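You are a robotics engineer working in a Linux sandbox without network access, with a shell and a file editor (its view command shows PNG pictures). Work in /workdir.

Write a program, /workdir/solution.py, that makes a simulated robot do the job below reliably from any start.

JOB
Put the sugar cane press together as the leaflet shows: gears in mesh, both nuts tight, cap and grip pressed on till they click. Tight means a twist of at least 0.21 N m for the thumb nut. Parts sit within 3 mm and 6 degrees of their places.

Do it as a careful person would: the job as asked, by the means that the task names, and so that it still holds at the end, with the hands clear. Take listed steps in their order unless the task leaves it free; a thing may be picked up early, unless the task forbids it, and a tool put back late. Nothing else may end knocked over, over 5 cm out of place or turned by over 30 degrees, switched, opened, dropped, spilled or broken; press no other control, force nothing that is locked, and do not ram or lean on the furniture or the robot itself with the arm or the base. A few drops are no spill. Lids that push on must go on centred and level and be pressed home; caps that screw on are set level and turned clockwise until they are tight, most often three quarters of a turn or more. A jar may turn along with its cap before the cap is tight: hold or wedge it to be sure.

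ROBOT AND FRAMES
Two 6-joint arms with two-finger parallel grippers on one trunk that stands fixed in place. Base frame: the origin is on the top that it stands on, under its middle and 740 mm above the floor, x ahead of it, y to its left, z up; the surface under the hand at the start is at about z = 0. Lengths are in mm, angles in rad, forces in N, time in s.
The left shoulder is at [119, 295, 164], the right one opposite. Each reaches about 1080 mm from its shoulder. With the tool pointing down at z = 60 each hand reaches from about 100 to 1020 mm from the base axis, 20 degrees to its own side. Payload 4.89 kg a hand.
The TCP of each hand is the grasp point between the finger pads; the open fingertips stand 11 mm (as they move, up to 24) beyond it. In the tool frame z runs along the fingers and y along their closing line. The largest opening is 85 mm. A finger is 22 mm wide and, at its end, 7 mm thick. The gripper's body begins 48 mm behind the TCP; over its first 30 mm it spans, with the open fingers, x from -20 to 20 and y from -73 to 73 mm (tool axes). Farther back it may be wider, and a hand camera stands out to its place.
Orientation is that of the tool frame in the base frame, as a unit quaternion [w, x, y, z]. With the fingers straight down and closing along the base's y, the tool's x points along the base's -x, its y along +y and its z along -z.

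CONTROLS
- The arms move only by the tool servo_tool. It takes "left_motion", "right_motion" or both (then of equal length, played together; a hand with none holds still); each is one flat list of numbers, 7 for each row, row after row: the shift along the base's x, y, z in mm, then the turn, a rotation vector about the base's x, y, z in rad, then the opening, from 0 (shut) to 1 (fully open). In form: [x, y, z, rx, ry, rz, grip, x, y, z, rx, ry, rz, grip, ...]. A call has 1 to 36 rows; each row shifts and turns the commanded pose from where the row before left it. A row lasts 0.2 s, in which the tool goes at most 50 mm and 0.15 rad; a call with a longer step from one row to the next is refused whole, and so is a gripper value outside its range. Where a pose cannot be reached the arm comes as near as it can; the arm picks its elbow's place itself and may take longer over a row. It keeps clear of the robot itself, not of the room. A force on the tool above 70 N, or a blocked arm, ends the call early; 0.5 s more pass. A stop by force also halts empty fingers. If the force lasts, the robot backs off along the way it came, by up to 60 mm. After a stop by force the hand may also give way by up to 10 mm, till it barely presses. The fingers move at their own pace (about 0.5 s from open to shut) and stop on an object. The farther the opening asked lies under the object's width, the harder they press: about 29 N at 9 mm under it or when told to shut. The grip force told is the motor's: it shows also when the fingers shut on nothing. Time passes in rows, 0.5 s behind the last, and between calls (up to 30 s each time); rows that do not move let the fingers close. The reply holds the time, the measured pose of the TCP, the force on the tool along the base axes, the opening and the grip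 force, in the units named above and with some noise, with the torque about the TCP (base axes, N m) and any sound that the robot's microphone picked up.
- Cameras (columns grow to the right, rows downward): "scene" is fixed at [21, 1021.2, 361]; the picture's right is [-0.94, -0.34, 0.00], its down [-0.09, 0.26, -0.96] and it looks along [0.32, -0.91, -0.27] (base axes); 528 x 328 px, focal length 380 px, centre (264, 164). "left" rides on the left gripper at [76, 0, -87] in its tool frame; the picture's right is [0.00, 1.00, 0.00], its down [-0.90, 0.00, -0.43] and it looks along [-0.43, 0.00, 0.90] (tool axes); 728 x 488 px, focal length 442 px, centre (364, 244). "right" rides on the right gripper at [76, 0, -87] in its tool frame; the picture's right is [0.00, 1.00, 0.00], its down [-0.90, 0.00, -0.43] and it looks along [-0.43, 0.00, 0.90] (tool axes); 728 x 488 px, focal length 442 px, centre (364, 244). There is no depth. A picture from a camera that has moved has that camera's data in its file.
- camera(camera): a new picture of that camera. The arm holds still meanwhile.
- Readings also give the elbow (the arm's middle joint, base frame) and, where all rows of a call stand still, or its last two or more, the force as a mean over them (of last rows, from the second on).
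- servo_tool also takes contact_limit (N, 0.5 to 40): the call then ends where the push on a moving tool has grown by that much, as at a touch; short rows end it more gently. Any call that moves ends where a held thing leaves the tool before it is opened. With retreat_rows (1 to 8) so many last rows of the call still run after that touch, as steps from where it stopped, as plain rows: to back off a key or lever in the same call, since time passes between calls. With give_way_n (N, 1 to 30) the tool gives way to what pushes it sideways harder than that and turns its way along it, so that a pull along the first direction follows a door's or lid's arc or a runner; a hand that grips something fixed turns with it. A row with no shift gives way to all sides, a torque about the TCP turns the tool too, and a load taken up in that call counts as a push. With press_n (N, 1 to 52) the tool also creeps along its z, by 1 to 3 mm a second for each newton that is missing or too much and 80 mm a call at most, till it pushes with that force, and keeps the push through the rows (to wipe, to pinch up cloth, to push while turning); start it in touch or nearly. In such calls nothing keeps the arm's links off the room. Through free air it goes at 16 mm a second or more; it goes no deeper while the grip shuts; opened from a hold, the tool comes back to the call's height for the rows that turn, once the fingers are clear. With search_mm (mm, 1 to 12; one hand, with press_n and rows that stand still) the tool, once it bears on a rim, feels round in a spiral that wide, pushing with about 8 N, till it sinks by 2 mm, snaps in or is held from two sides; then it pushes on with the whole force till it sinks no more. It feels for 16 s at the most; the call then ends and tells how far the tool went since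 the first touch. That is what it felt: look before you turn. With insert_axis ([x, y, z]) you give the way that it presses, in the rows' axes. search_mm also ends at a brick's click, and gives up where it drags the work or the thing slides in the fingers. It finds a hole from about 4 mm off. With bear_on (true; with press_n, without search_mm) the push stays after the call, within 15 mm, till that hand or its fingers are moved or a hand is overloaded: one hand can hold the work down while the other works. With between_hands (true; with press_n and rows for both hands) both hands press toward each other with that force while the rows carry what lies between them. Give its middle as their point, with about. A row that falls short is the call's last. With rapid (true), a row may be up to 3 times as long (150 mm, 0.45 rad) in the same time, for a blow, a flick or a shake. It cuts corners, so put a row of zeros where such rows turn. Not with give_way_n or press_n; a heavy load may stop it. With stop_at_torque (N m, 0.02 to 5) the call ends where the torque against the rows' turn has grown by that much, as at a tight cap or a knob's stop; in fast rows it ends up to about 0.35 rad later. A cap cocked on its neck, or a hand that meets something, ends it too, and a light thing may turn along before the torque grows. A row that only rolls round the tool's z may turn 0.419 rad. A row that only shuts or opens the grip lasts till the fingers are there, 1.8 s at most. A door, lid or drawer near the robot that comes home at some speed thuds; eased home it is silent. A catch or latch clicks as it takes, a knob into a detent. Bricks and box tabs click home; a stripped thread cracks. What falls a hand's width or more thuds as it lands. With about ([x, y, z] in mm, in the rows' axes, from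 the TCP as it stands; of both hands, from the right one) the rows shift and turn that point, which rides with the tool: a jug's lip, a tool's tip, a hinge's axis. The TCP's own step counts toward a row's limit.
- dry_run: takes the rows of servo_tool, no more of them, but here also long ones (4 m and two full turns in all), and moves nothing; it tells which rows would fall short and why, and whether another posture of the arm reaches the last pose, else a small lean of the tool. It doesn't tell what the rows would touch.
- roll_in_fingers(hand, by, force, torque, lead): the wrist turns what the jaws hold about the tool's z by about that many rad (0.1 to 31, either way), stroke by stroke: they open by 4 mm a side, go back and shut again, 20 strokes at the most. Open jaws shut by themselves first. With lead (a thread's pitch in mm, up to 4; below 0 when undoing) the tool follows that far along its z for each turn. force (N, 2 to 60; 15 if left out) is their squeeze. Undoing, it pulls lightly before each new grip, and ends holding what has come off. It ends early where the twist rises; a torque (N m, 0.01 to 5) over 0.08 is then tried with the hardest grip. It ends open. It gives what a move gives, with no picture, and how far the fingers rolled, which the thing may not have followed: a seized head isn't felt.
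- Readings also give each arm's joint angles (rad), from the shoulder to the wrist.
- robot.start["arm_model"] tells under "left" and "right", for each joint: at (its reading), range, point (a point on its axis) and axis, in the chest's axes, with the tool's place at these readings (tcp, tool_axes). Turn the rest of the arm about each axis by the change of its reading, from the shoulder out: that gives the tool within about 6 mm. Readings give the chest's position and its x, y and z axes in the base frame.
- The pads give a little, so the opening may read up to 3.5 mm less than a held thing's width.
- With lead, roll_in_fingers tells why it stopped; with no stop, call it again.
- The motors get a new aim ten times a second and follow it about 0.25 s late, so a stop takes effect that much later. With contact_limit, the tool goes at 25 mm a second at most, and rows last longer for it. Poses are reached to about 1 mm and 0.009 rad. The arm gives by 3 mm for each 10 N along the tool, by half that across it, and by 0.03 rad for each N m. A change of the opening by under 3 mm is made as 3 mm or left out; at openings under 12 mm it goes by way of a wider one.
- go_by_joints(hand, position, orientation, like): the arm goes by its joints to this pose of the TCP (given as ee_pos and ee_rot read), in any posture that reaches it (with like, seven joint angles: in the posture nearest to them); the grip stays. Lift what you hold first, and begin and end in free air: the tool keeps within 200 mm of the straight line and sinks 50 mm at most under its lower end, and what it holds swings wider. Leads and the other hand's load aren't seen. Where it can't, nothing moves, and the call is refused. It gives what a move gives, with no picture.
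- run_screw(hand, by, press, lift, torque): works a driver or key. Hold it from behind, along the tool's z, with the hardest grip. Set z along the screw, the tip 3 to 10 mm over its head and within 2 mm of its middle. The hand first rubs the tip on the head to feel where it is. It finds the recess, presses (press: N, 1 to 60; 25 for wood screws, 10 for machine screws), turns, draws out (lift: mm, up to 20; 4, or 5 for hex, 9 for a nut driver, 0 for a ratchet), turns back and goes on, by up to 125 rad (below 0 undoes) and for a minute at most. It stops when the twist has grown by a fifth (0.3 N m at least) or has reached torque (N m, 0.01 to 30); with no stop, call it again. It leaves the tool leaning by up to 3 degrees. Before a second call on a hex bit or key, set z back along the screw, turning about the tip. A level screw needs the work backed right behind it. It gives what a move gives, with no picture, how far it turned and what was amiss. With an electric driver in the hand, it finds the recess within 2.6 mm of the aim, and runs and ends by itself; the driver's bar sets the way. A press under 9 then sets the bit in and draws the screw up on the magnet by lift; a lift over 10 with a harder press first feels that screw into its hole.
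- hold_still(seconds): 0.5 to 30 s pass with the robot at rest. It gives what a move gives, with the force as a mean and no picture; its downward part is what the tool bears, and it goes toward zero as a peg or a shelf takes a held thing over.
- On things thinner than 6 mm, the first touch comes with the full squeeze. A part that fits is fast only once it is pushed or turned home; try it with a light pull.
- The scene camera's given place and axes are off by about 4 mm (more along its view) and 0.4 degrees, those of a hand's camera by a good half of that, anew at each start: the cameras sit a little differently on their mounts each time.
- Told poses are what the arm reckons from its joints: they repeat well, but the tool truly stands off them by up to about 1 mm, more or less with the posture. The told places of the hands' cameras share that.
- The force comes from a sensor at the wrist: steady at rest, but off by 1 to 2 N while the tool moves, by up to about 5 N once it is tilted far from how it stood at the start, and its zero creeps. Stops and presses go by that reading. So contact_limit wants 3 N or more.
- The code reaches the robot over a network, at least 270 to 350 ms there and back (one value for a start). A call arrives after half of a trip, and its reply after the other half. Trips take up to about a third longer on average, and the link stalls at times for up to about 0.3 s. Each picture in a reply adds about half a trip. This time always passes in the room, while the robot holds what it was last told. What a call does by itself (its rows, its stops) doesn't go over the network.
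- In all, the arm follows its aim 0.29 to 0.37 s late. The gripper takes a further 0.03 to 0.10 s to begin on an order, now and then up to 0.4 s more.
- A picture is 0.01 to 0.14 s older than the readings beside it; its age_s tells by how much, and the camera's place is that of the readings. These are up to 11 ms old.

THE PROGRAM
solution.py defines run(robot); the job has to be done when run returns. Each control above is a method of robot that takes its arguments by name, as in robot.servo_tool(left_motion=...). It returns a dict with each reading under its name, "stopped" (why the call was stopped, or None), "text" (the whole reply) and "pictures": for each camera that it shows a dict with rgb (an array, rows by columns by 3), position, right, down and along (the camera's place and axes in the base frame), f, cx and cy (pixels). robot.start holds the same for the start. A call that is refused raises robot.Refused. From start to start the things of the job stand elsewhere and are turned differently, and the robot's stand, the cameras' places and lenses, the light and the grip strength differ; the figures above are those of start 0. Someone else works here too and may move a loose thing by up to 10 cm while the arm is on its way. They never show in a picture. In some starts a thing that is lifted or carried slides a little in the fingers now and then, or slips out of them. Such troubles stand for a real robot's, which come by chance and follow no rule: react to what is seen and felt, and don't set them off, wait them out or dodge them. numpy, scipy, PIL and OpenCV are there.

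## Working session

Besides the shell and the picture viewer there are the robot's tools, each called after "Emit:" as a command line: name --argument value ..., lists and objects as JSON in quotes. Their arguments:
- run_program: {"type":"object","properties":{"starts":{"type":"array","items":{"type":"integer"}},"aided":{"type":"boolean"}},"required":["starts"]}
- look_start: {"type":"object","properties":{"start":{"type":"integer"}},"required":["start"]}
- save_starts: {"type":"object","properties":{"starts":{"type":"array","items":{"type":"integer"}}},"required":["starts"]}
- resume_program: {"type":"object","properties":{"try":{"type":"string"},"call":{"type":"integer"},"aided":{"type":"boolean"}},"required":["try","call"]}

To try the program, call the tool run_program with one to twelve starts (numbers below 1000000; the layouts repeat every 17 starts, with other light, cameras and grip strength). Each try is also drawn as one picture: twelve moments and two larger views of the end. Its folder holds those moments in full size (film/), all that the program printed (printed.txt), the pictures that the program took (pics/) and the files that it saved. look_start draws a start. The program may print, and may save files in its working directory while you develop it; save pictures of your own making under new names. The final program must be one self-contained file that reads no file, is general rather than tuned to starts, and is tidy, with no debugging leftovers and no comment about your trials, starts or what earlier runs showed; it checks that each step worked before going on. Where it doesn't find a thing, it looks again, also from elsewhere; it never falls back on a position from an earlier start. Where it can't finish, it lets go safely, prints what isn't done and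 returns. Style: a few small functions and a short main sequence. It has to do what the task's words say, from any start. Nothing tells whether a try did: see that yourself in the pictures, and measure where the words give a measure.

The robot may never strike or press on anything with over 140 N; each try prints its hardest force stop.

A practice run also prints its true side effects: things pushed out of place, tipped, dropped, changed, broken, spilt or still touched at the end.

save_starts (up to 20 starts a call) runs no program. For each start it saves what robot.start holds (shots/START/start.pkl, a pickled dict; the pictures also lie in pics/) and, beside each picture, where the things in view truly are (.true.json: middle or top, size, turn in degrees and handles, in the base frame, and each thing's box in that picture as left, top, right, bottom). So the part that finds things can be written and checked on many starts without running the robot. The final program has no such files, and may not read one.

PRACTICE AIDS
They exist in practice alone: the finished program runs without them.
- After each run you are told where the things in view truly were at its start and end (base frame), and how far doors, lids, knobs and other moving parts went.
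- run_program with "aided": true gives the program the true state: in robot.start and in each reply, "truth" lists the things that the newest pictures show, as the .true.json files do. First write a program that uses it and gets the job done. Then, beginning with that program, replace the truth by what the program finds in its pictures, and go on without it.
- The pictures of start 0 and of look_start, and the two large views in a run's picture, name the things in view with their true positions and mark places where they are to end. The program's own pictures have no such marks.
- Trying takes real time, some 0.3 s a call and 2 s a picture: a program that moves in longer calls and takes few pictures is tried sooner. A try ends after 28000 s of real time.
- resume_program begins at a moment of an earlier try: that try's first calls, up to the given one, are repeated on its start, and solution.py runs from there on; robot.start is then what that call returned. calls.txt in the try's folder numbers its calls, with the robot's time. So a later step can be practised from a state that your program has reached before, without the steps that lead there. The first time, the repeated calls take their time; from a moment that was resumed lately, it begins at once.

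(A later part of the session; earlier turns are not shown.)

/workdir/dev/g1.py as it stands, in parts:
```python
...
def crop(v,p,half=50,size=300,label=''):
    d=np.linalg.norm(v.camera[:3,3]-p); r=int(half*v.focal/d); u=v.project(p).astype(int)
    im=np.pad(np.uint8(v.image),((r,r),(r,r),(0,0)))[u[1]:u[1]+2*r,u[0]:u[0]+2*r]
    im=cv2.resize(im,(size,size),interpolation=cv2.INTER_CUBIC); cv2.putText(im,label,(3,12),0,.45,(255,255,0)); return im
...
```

Emit:
run_program --starts '[71,72,73,74,75,76,77,78]' --aided false

```text
start 71: the program ran to its end; ended at 5273 s after 2685 calls; force stops 0; side effects: cp crank on the floor; picture: runs/041_start71/film.png
truly, at the start (base frame, mm): juice pan middle [368.0, -462.0, 8.0], turned -92.0 degrees; side roller middle [554.0, -74.0, 58.0], turned 123.0 degrees; drive roller middle [584.0, 135.0, 67.0], turned 161.0 degrees; side roller middle [269.0, 172.0, 58.0], turned -29.0 degrees; spacer tube middle [400.0, 163.0, 52.0], turned -85.0 degrees; washer middle [391.0, 273.0, 18.0], turned -85.0 degrees; spacer tube middle [405.0, 103.0, 52.0], turned -85.0 degrees; washer middle [395.0, 223.0, 18.0], turned -85.0 degrees; top plate middle [540.0, -436.0, 5.0], turned -100.0 degrees; bronze bushing middle [238.0, -63.0, 7.0], turned -167.0 degrees; gear wheel middle [134.0, 298.0, 7.0], turned 67.0 degrees; bronze bushing middle [563.0, -256.0, 7.0], turned -162.0 degrees; gear wheel middle [308.0, 55.0, 7.0], turned 68.0 degrees; bronze bushing middle [443.0, -154.0, 7.0], turned -56.0 degrees; gear wheel middle [164.0, -109.0, 7.0], turned 105.0 degrees; press crank middle [180.0, -563.0, 20.0], turned 60.0 degrees
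truly, at the end (base frame, mm): juice pan middle [364.0, -151.0, 38.0], turned -90.0 degrees; side roller middle [380.0, -102.0, 90.0], turned 164.0 degrees; drive roller middle [380.0, -151.0, 99.0], turned 149.0 degrees; side roller middle [380.0, -198.0, 90.0], turned -75.0 degrees; spacer tube middle [380.0, -33.0, 74.0], turned -71.0 degrees; top plate middle [380.0, -150.0, 124.0], turned 90.0 degrees; gear wheel middle [380.0, -151.0, 140.0], turned 90.0 degrees; gear wheel middle [380.0, -102.0, 140.0], turned 45.0 degrees; gear wheel middle [380.0, -198.0, 140.0], turned 165.0 degrees; thumb nut middle [380.0, -268.0, 138.0], turned 175.0 degrees; thumb nut middle [380.0, -32.0, 138.0], turned 113.0 degrees; crank grip middle [339.0, -646.0, 13.0], turned -178.0 degrees; shaft cap middle [523.0, -201.0, 8.0], turned 176.0 degrees
Trying again: the gear does not lie as it seemed to.
Trying again: the crank has slipped out of the fingers.
Trying again: the crank has slipped out of the fingers.
Trying again: no crank was found.
Trying again: the crank does not lie as it seemed to.
Trying again: the fingers missed the crank.
Trying again: the crank does not lie as it seemed to.
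Trying again: the crank does not lie as it seemed to.
Trying again: the crank does not lie as it seemed to.
Trying again: there was no room to take the crank.
Trying again: the crank does not lie as it seemed to.
Trying again: the crank does not lie as it seemed to.
Trying again: the fingers missed the crank.
  s = (x.conj() * x).real
Trying again: the crank does not lie as it seemed to.
Trying again: there was no room to take the crank.
Trying again: the crank does not lie as it seemed to.
Trying again: there was no room to take the crank.
Trying again: no crank was found.
Trying again: the fingers missed the crank.
Trying again: the crank does not lie as it seemed to.
Trying again: there was no room to take the crank.
Trying again: the crank does not lie as it seemed to.
Trying again: the crank does not lie as it seemed to.
Trying again: there was no room to take the crank.
Trying again: the crank does not lie as it seemed to.
Trying again: there was no room to take the crank.
Trying again: the crank does not lie as it seemed to.
Not done (Surprise('the crank does not lie as it seemed to')). Still to be put in: crank, cap, grip.

start 72: the program ran to its end; ended at 1944 s after 920 calls; force stops 0; side effects: none; picture: runs/041_start72/film.png
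truly, at the start (base frame, mm): juice pan middle [230.0, -415.0, 8.0], turned -28.0 degrees; side roller middle [260.0, 384.0, 23.0], turned 75.0 degrees; drive roller middle [477.0, -98.0, 67.0], turned -49.0 degrees; side roller middle [521.0, 35.0, 58.0], turned -79.0 degrees; spacer tube middle [393.0, 284.0, 52.0], turned -95.0 degrees; spacer tube middle [389.0, 224.0, 52.0], turned -95.0 degrees; top plate middle [470.0, -316.0, 5.0], turned 105.0 degrees; bronze bushing middle [565.0, -193.0, 7.0], turned -173.0 degrees; gear wheel middle [500.0, 526.0, 7.0], turned -79.0 degrees; bronze bushing middle [510.0, -30.0, 7.0], turned 72.0 degrees; gear wheel middle [291.0, 299.0, 7.0], turned 180.0 degrees; bronze bushing middle [348.0, -227.0, 7.0], turned 42.0 degrees; press crank middle [259.0, -292.0, 20.0], turned -178.0 degrees; thumb nut middle [486.0, 152.0, 7.0], turned 169.0 degrees; crank grip middle [615.0, -433.0, 13.0], turned -39.0 degrees; shaft cap middle [375.0, -360.0, 8.0], turned 30.0 degrees
truly, at the end (base frame, mm): juice pan middle [364.0, 1.0, 38.0], turned -90.0 degrees; side roller middle [380.0, -48.0, 90.0], turned -134.0 degrees; drive roller middle [380.0, 0.0, 99.0], turned -29.0 degrees; side roller middle [380.0, 48.0, 90.0], turned -76.0 degrees; spacer tube middle [380.0, -119.0, 74.0], turned -140.0 degrees; spacer tube middle [380.0, 117.0, 74.0], turned -80.0 degrees; washer middle [380.0, 118.0, 130.0], turned -123.0 degrees; top plate middle [380.0, 0.0, 124.0], turned -90.0 degrees; gear wheel middle [381.0, 48.0, 140.0], turned 164.0 degrees; gear wheel middle [380.0, -47.0, 140.0], turned 106.0 degrees; gear wheel middle [380.0, 1.0, 140.0], turned -90.0 degrees; press crank middle [380.0, -51.0, 168.0], turned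 -89.0 degrees; thumb nut middle [380.0, 118.0, 138.0], turned 69.0 degrees; thumb nut middle [380.0, -118.0, 138.0], turned 158.0 degrees; crank grip middle [381.0, -105.0, 188.0], turned 179.0 degrees; shaft cap middle [380.0, 0.0, 166.0], turned 91.0 degrees
The press is put together.

start 73: the program ran to its end; ended at 2687 s after 1455 calls; force stops 0; side effects: none; picture: runs/041_start73/film.png
truly, at the start (base frame, mm): juice pan middle [329.0, -405.0, 8.0], turned -79.0 degrees; side roller middle [268.0, 274.0, 58.0], turned -87.0 degrees; drive roller middle [579.0, 253.0, 67.0], turned 62.0 degrees; side roller middle [545.0, -19.0, 58.0], turned 150.0 degrees; spacer tube middle [363.0, 180.0, 52.0], turned -101.0 degrees; washer middle [384.0, 288.0, 18.0], turned -101.0 degrees; spacer tube middle [351.0, 121.0, 52.0], turned -101.0 degrees; washer middle [375.0, 239.0, 18.0], turned -101.0 degrees; top plate middle [582.0, -509.0, 5.0], turned 61.0 degrees; bronze bushing middle [448.0, -71.0, 7.0], turned -113.0 degrees; gear wheel middle [235.0, 365.0, 7.0], turned 159.0 degrees; bronze bushing middle [306.0, 38.0, 7.0], turned -99.0 degrees; bronze bushing middle [555.0, -225.0, 7.0], turned 20.0 degrees; gear wheel middle [611.0, 155.0, 7.0], turned 137.0 degrees; press crank middle [292.0, -207.0, 20.0], turned 83.0 degrees; thumb nut middle [231.0, 211.0, 7.0], turned 48.0 degrees
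truly, at the end (base frame, mm): juice pan middle [364.0, -100.0, 38.0], turned -90.0 degrees; side roller middle [380.0, -148.0, 90.0], turned -136.0 degrees; drive roller middle [380.0, -100.0, 99.0], turned 30.0 degrees; side roller middle [380.0, -52.0, 90.0], turned 164.0 degrees; spacer tube middle [380.0, -217.0, 74.0], turned -132.0 degrees; spacer tube middle [379.0, 18.0, 74.0], turned -76.0 degrees; washer middle [380.0, 18.0, 130.0], turned -115.0 degrees; top plate middle [380.0, -100.0, 124.0], turned -90.0 degrees; gear wheel middle [380.0, -99.0, 140.0], turned 31.0 degrees; gear wheel middle [380.0, -148.0, 140.0], turned 105.0 degrees; gear wheel middle [380.0, -52.0, 140.0], turned 105.0 degrees; press crank middle [381.0, -151.0, 168.0], turned -90.0 degrees; thumb nut middle [380.0, 18.0, 138.0], turned 143.0 degrees; crank grip middle [381.0, -205.0, 188.0], turned 169.0 degrees; shaft cap middle [380.0, -100.0, 166.0], turned -62.0 degrees
Trying again: the plate has slipped out of the fingers.
Trying again: the bushing has slipped out of the fingers.
Trying again: the gear has slipped out of the fingers.
The press is put together.

start 74: the program ran to its end; ended at 2017 s after 904 calls; force stops 0; side effects: none; picture: runs/041_start74/film.png
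truly, at the start (base frame, mm): juice pan middle [388.0, -390.0, 8.0], turned -84.0 degrees; side roller middle [528.0, -76.0, 58.0], turned -87.0 degrees; drive roller middle [579.0, 313.0, 67.0], turned 100.0 degrees; side roller middle [539.0, 6.0, 58.0], turned -19.0 degrees; spacer tube middle [390.0, 239.0, 52.0], turned -96.0 degrees; washer middle [401.0, 348.0, 18.0], turned -96.0 degrees; spacer tube middle [384.0, 179.0, 52.0], turned -96.0 degrees; washer middle [396.0, 298.0, 18.0], turned -96.0 degrees; top plate middle [578.0, -412.0, 5.0], turned 62.0 degrees; bronze bushing middle [272.0, 28.0, 7.0], turned 151.0 degrees; gear wheel middle [276.0, 443.0, 7.0], turned 51.0 degrees; bronze bushing middle [266.0, -467.0, 7.0], turned -8.0 degrees; gear wheel middle [287.0, 329.0, 7.0], turned 176.0 degrees; bronze bushing middle [163.0, -29.0, 7.0], turned -163.0 degrees; gear wheel middle [298.0, 100.0, 7.0], turned 86.0 degrees; press crank middle [270.0, -60.0, 20.0], turned 20.0 degrees
truly, at the end (base frame, mm): juice pan middle [364.0, -50.0, 38.0], turned -90.0 degrees; side roller middle [380.0, -2.0, 90.0], turned -74.0 degrees; drive roller middle [380.0, -50.0, 99.0], turned 32.0 degrees; side roller middle [380.0, -98.0, 90.0], turned -76.0 degrees; spacer tube middle [380.0, 68.0, 74.0], turned -81.0 degrees; washer middle [380.0, 68.0, 130.0], turned -126.0 degrees; top plate middle [380.0, -50.0, 124.0], turned 90.0 degrees; gear wheel middle [380.0, -50.0, 140.0], turned -89.0 degrees; gear wheel middle [380.0, -98.0, 140.0], turned 106.0 degrees; gear wheel middle [380.0, -2.0, 140.0], turned -135.0 degrees; press crank middle [379.0, -102.0, 168.0], turned -91.0 degrees; thumb nut middle [380.0, 68.0, 138.0], turned -37.0 degrees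; crank grip middle [377.0, -155.0, 188.0], turned 49.0 degrees; shaft cap middle [380.0, -50.0, 166.0], turned -51.0 degrees; roller holder middle [500.0, 270.0, 10.0], turned -90.0 degrees
The press is put together.

start 75: the program ran to its end; ended at 2231 s after 1064 calls; force stops 0; side effects: none; picture: runs/041_start75/film.png
truly, at the start (base frame, mm): juice pan middle [413.0, -364.0, 8.0], turned -84.0 degrees; side roller middle [701.0, 268.0, 58.0], turned -55.0 degrees; side roller middle [601.0, 307.0, 58.0], turned -116.0 degrees; spacer tube middle [403.0, 239.0, 52.0], turned -77.0 degrees; washer middle [377.0, 346.0, 18.0], turned -77.0 degrees; spacer tube middle [417.0, 181.0, 52.0], turned -77.0 degrees; washer middle [389.0, 297.0, 18.0], turned -77.0 degrees; top plate middle [526.0, -332.0, 5.0], turned -87.0 degrees; bronze bushing middle [545.0, -5.0, 7.0], turned 150.0 degrees; gear wheel middle [434.0, 487.0, 7.0], turned -35.0 degrees; gear wheel middle [229.0, 344.0, 7.0], turned -49.0 degrees; bronze bushing middle [501.0, -160.0, 7.0], turned 178.0 degrees; gear wheel middle [493.0, 96.0, 7.0], turned 171.0 degrees; press crank middle [270.0, -51.0, 20.0], turned 129.0 degrees; thumb nut middle [238.0, 214.0, 7.0], turned 129.0 degrees; roller holder middle [500.0, 270.0, 10.0], turned -90.0 degrees
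truly, at the end (base frame, mm): juice pan middle [364.0, -51.0, 38.0], turned -90.0 degrees; side roller middle [380.0, -98.0, 90.0], turned 164.0 degrees; drive roller middle [380.0, -50.0, 99.0], turned -30.0 degrees; side roller middle [380.0, -2.0, 90.0], turned -136.0 degrees; spacer tube middle [380.0, -168.0, 74.0], turned -107.0 degrees; washer middle [380.0, 68.0, 130.0], turned -122.0 degrees; spacer tube middle [381.0, 68.0, 74.0], turned -78.0 degrees; top plate middle [379.0, -50.0, 124.0], turned 90.0 degrees; gear wheel middle [380.0, -98.0, 140.0], turned -135.0 degrees; gear wheel middle [379.0, -50.0, 140.0], turned -149.0 degrees; gear wheel middle [379.0, -2.0, 140.0], turned 165.0 degrees; press crank middle [380.0, -102.0, 168.0], turned -90.0 degrees; thumb nut middle [380.0, 68.0, 138.0], turned 89.0 degrees; crank grip middle [380.0, -155.0, 188.0], turned 32.0 degrees; shaft cap middle [380.0, -50.0, 166.0], turned -130.0 degrees; roller holder middle [500.0, 270.0, 10.0], turned -90.0 degrees
Trying again: the bushing does not lie as it seemed to.
The press is put together.

start 76: the program ran to its end; ended at 2528 s after 1475 calls; force stops 1, the hardest at 70 N; side effects: none; picture: runs/041_start76/film.png
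truly, at the start (base frame, mm): juice pan middle [110.0, -181.0, 8.0], turned -68.0 degrees; side roller middle [299.0, 398.0, 58.0], turned -20.0 degrees; drive roller middle [580.0, 201.0, 23.0], turned -159.0 degrees; side roller middle [527.0, 103.0, 58.0], turned 148.0 degrees; spacer tube middle [395.0, 381.0, 52.0], turned -83.0 degrees; washer middle [382.0, 490.0, 18.0], turned -83.0 degrees; spacer tube middle [403.0, 321.0, 52.0], turned -83.0 degrees; washer middle [388.0, 440.0, 18.0], turned -83.0 degrees; top plate middle [576.0, -332.0, 5.0], turned -87.0 degrees; bronze bushing middle [457.0, 32.0, 7.0], turned -164.0 degrees; gear wheel middle [288.0, 204.0, 7.0], turned 107.0 degrees; bronze bushing middle [342.0, -240.0, 7.0], turned -52.0 degrees; bronze bushing middle [312.0, 53.0, 7.0], turned 84.0 degrees; gear wheel middle [282.0, 290.0, 7.0], turned 94.0 degrees; press crank middle [413.0, -342.0, 20.0], turned -97.0 degrees; thumb nut middle [219.0, 89.0, 7.0], turned -92.0 degrees
truly, at the end (base frame, mm): juice pan middle [364.0, 50.0, 38.0], turned -90.0 degrees; side roller middle [380.0, 2.0, 90.0], turned -110.0 degrees; drive roller middle [380.0, 50.0, 99.0], turned 51.0 degrees; side roller middle [380.0, 98.0, 90.0], turned 134.0 degrees; washer middle [370.0, 487.0, 18.0], turned -62.0 degrees; spacer tube middle [379.0, 168.0, 74.0], turned -69.0 degrees; washer middle [434.0, 206.0, 1.0], turned -4.0 degrees; top plate middle [380.0, 50.0, 124.0], turned 90.0 degrees; gear wheel middle [288.0, 204.0, 7.0], turned 107.0 degrees; bronze bushing middle [380.0, 98.0, 126.0], turned 7.0 degrees; bronze bushing middle [380.0, 50.0, 126.0], turned 16.0 degrees; gear wheel middle [282.0, 290.0, 7.0], turned 94.0 degrees; press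 crank middle [413.0, -342.0, 20.0], turned -97.0 degrees; thumb nut middle [219.0, 89.0, 7.0], turned -92.0 degrees; thumb nut middle [354.0, -180.0, 7.0], turned -49.0 degrees; crank grip middle [188.0, -363.0, 13.0], turned -83.0 degrees
Trying again: the plate has slipped out of the fingers.
Trying again: the bushing has slipped out of the fingers.
Trying again: the bushing had to be tipped over.
Trying again: the washer does not sit in its place.
Trying again: the washer does not lie as it seemed to.
Trying again: the washer does not lie as it seemed to.
Trying again: the washer does not lie as it seemed to.
Trying again: the washer does not lie as it seemed to.
Trying again: the washer does not lie as it seemed to.
Trying again: the washer does not lie as it seemed to.
Trying again: the fingers did not get hold of the washer.
Trying again: the fingers did not get hold of the washer.
Trying again: the fingers did not get hold of the washer.
Trying again: the fingers did not get hold of the washer.
Trying again: the fingers did not get hold of the washer.
Trying again: the fingers did not get hold of the washer.
Trying again: the fingers did not get hold of the washer.
Trying again: the fingers did not get hold of the washer.
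Trying again: the fingers did not get hold of the washer.
Trying again: the fingers did not get hold of the washer.
Trying again: the fingers did not get hold of the washer.
Trying again: the fingers did not get hold of the washer.
Trying again: the fingers did not get hold of the washer.
Trying again: the fingers did not get hold of the washer.
Trying again: the fingers did not get hold of the washer.
Trying again: the fingers did not get hold of the washer.
Trying again: the fingers did not get hold of the washer.
Trying again: the fingers did not get hold of the washer.
Trying again: the right hand did not get where it was sent (stopped in row 2 (right hand): the force on the tool passed its limit at 70 N (the readings are from after the stop); the commanded pose is now the measured one).
Not done (Trouble('the right hand did not get where it was sent (stopped in row 2 (right hand): the force on the tool passed its limit at 70 N (the readings are from after the stop); the commanded pose is now the measured one)')). Still to be put in: washer, washer, nut, nut, gear, gear, gear, crank, cap, grip.

start 77: the program ran to its end; ended at 2489 s after 1191 calls; force stops 0; side effects: none; picture: runs/041_start77/film.png
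truly, at the start (base frame, mm): juice pan middle [352.0, -270.0, 8.0], turned -87.0 degrees; side roller middle [272.0, 528.0, 58.0], turned -97.0 degrees; drive roller middle [439.0, 157.0, 67.0], turned -94.0 degrees; side roller middle [485.0, 315.0, 58.0], turned 109.0 degrees; spacer tube middle [311.0, 297.0, 52.0], turned -88.0 degrees; washer middle [306.0, 407.0, 18.0], turned -88.0 degrees; spacer tube middle [313.0, 237.0, 52.0], turned -88.0 degrees; washer middle [308.0, 357.0, 18.0], turned -88.0 degrees; top plate middle [448.0, -232.0, 5.0], turned 88.0 degrees; bronze bushing middle [191.0, 143.0, 7.0], turned -119.0 degrees; gear wheel middle [219.0, 423.0, 7.0], turned -10.0 degrees; bronze bushing middle [119.0, -108.0, 7.0], turned -1.0 degrees; gear wheel middle [176.0, 293.0, 7.0], turned 167.0 degrees; bronze bushing middle [131.0, 93.0, 7.0], turned 26.0 degrees; gear wheel middle [405.0, 57.0, 7.0], turned -173.0 degrees; thumb nut middle [357.0, -35.0, 7.0], turned -32.0 degrees
truly, at the end (base frame, mm): juice pan middle [264.0, 0.0, 38.0], turned -90.0 degrees; side roller middle [280.0, -48.0, 90.0], turned 167.0 degrees; drive roller middle [280.0, 0.0, 99.0], turned -88.0 degrees; side roller middle [280.0, 48.0, 90.0], turned 46.0 degrees; spacer tube middle [280.0, -118.0, 74.0], turned -107.0 degrees; washer middle [280.0, 118.0, 130.0], turned -88.0 degrees; top plate middle [280.0, 0.0, 124.0], turned 90.0 degrees; gear wheel middle [280.0, 0.0, 140.0], turned -89.0 degrees; gear wheel middle [280.0, -48.0, 140.0], turned 166.0 degrees; gear wheel middle [280.0, 48.0, 140.0], turned 163.0 degrees; press crank middle [280.0, -52.0, 168.0], turned -90.0 degrees; thumb nut middle [280.0, 118.0, 138.0], turned -162.0 degrees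; thumb nut middle [280.0, -118.0, 138.0], turned -129.0 degrees; crank grip middle [280.0, -105.0, 188.0], turned 136.0 degrees; shaft cap middle [280.0, 0.0, 166.0], turned -50.0 degrees; roller holder middle [400.0, 320.0, 10.0], turned -90.0 degrees
Trying again: the spacer has slipped out of the fingers.
Trying again: the spacer has slipped out of the fingers.
The press is put together.

start 78: the program ran to its end; ended at 2487 s after 1205 calls; force stops 0; side effects: none; picture: runs/041_start78/film.png
truly, at the start (base frame, mm): juice pan middle [165.0, -247.0, 8.0], turned 97.0 degrees; side roller middle [323.0, 320.0, 58.0], turned -160.0 degrees; drive roller middle [493.0, 44.0, 67.0], turned -84.0 degrees; side roller middle [559.0, 265.0, 58.0], turned -37.0 degrees; spacer tube middle [323.0, 470.0, 52.0], turned -83.0 degrees; spacer tube middle [330.0, 410.0, 52.0], turned -83.0 degrees; top plate middle [475.0, -146.0, 5.0], turned -68.0 degrees; bronze bushing middle [226.0, 399.0, 7.0], turned -178.0 degrees; gear wheel middle [465.0, 663.0, 7.0], turned -50.0 degrees; bronze bushing middle [346.0, -104.0, 7.0], turned -98.0 degrees; gear wheel middle [240.0, 320.0, 7.0], turned 177.0 degrees; bronze bushing middle [247.0, 221.0, 7.0], turned 62.0 degrees; gear wheel middle [451.0, 305.0, 7.0], turned -7.0 degrees; press crank middle [520.0, 159.0, 20.0], turned 0.0 degrees; thumb nut middle [485.0, 237.0, 7.0], turned -145.0 degrees; thumb nut middle [304.0, 111.0, 7.0], turned -13.0 degrees
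truly, at the end (base frame, mm): juice pan middle [364.0, 150.0, 38.0], turned -89.0 degrees; side roller middle [380.0, 198.0, 90.0], turned 167.0 degrees; drive roller middle [380.0, 150.0, 99.0], turned -89.0 degrees; side roller middle [380.0, 102.0, 90.0], turned -134.0 degrees; spacer tube middle [380.0, 268.0, 74.0], turned -114.0 degrees; spacer tube middle [380.0, 32.0, 74.0], turned -140.0 degrees; top plate middle [380.0, 150.0, 124.0], turned 90.0 degrees; gear wheel middle [380.0, 198.0, 140.0], turned -135.0 degrees; gear wheel middle [380.0, 103.0, 140.0], turned 107.0 degrees; gear wheel middle [380.0, 151.0, 140.0], turned 32.0 degrees; press crank middle [380.0, 98.0, 168.0], turned -90.0 degrees; thumb nut middle [380.0, 268.0, 138.0], turned -17.0 degrees; thumb nut middle [380.0, 32.0, 138.0], turned -112.0 degrees; crank grip middle [380.0, 45.0, 188.0], turned 44.0 degrees; shaft cap middle [380.0, 150.0, 166.0], turned -25.0 degrees; roller holder middle [500.0, 470.0, 10.0], turned -90.0 degrees
Trying again: the plate has slipped out of the fingers.
Trying again: the bushing has slipped out of the fingers.
Trying again: the gear has slipped out of the fingers.
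Trying again: the grip does not lie as it seemed to.
The press is put together.
```

```bash
cd /workdir && cmp solution.py dev/clean_v4.py && cmp solution.py runs/041_start72/solution.py && echo same && for d in runs/041_*; do echo $d $(stat -c %y $d/film.png | cut -c12-19) $(stat -c %y $d/pics/000_left.png | cut -c12-19); done; ls runs | tail -3; nproc; ps aux --sort=-%cpu | head -4 | cut -c1-150
```

```text
same
runs/041_start71 00:00:00 00:00:00
runs/041_start72 00:00:00 00:00:00
runs/041_start73 00:00:00 00:00:00
runs/041_start74 00:00:00 00:00:00
runs/041_start75 00:00:00 00:00:00
runs/041_start76 00:00:00 00:00:00
runs/041_start77 00:00:00 00:00:00
runs/041_start78 00:00:00 00:00:00
041_start76
041_start77
041_start78
2
USER       PID %CPU %MEM    VSZ   RSS TTY      STAT START   TIME COMMAND
root         1  0.6  0.3  67564 14784 ?        S<Ll Dec26   9:04 /process_api --firecracker-init --addr 0.0.0.0:2024 --max-ws-buffer-size 32768 --bloc
root        43  0.0  0.0      0     0 ?        SN   Dec26   0:35 [khugepaged]
```

```bash
cd /workdir && python3 - <<'E'
from PIL import Image
ims=[Image.open(f'runs/041_start{n}/film.png').convert('RGB') for n in (71,76,74)]
W=Image.new('RGB',(1280,1200))
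for i,im in enumerate(ims): W.paste(im.crop((0,600,1280,1000)),(0,400*i))
W.save('pics/ends.png')
E
```

```text
(no output)
```

View /workdir/pics/ends.png

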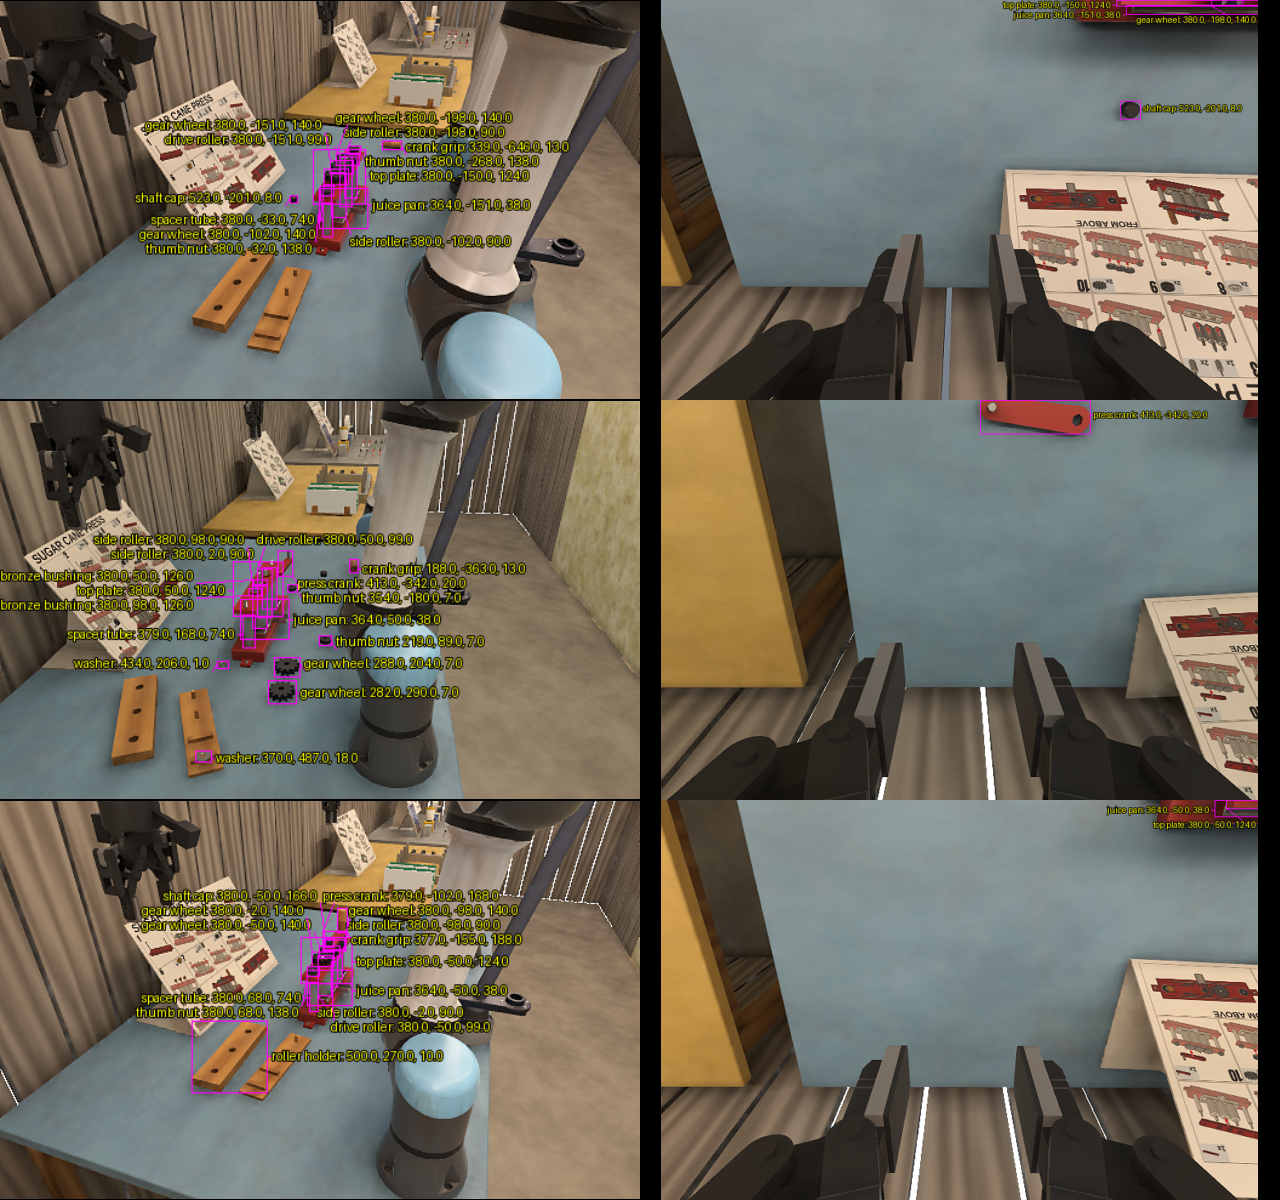

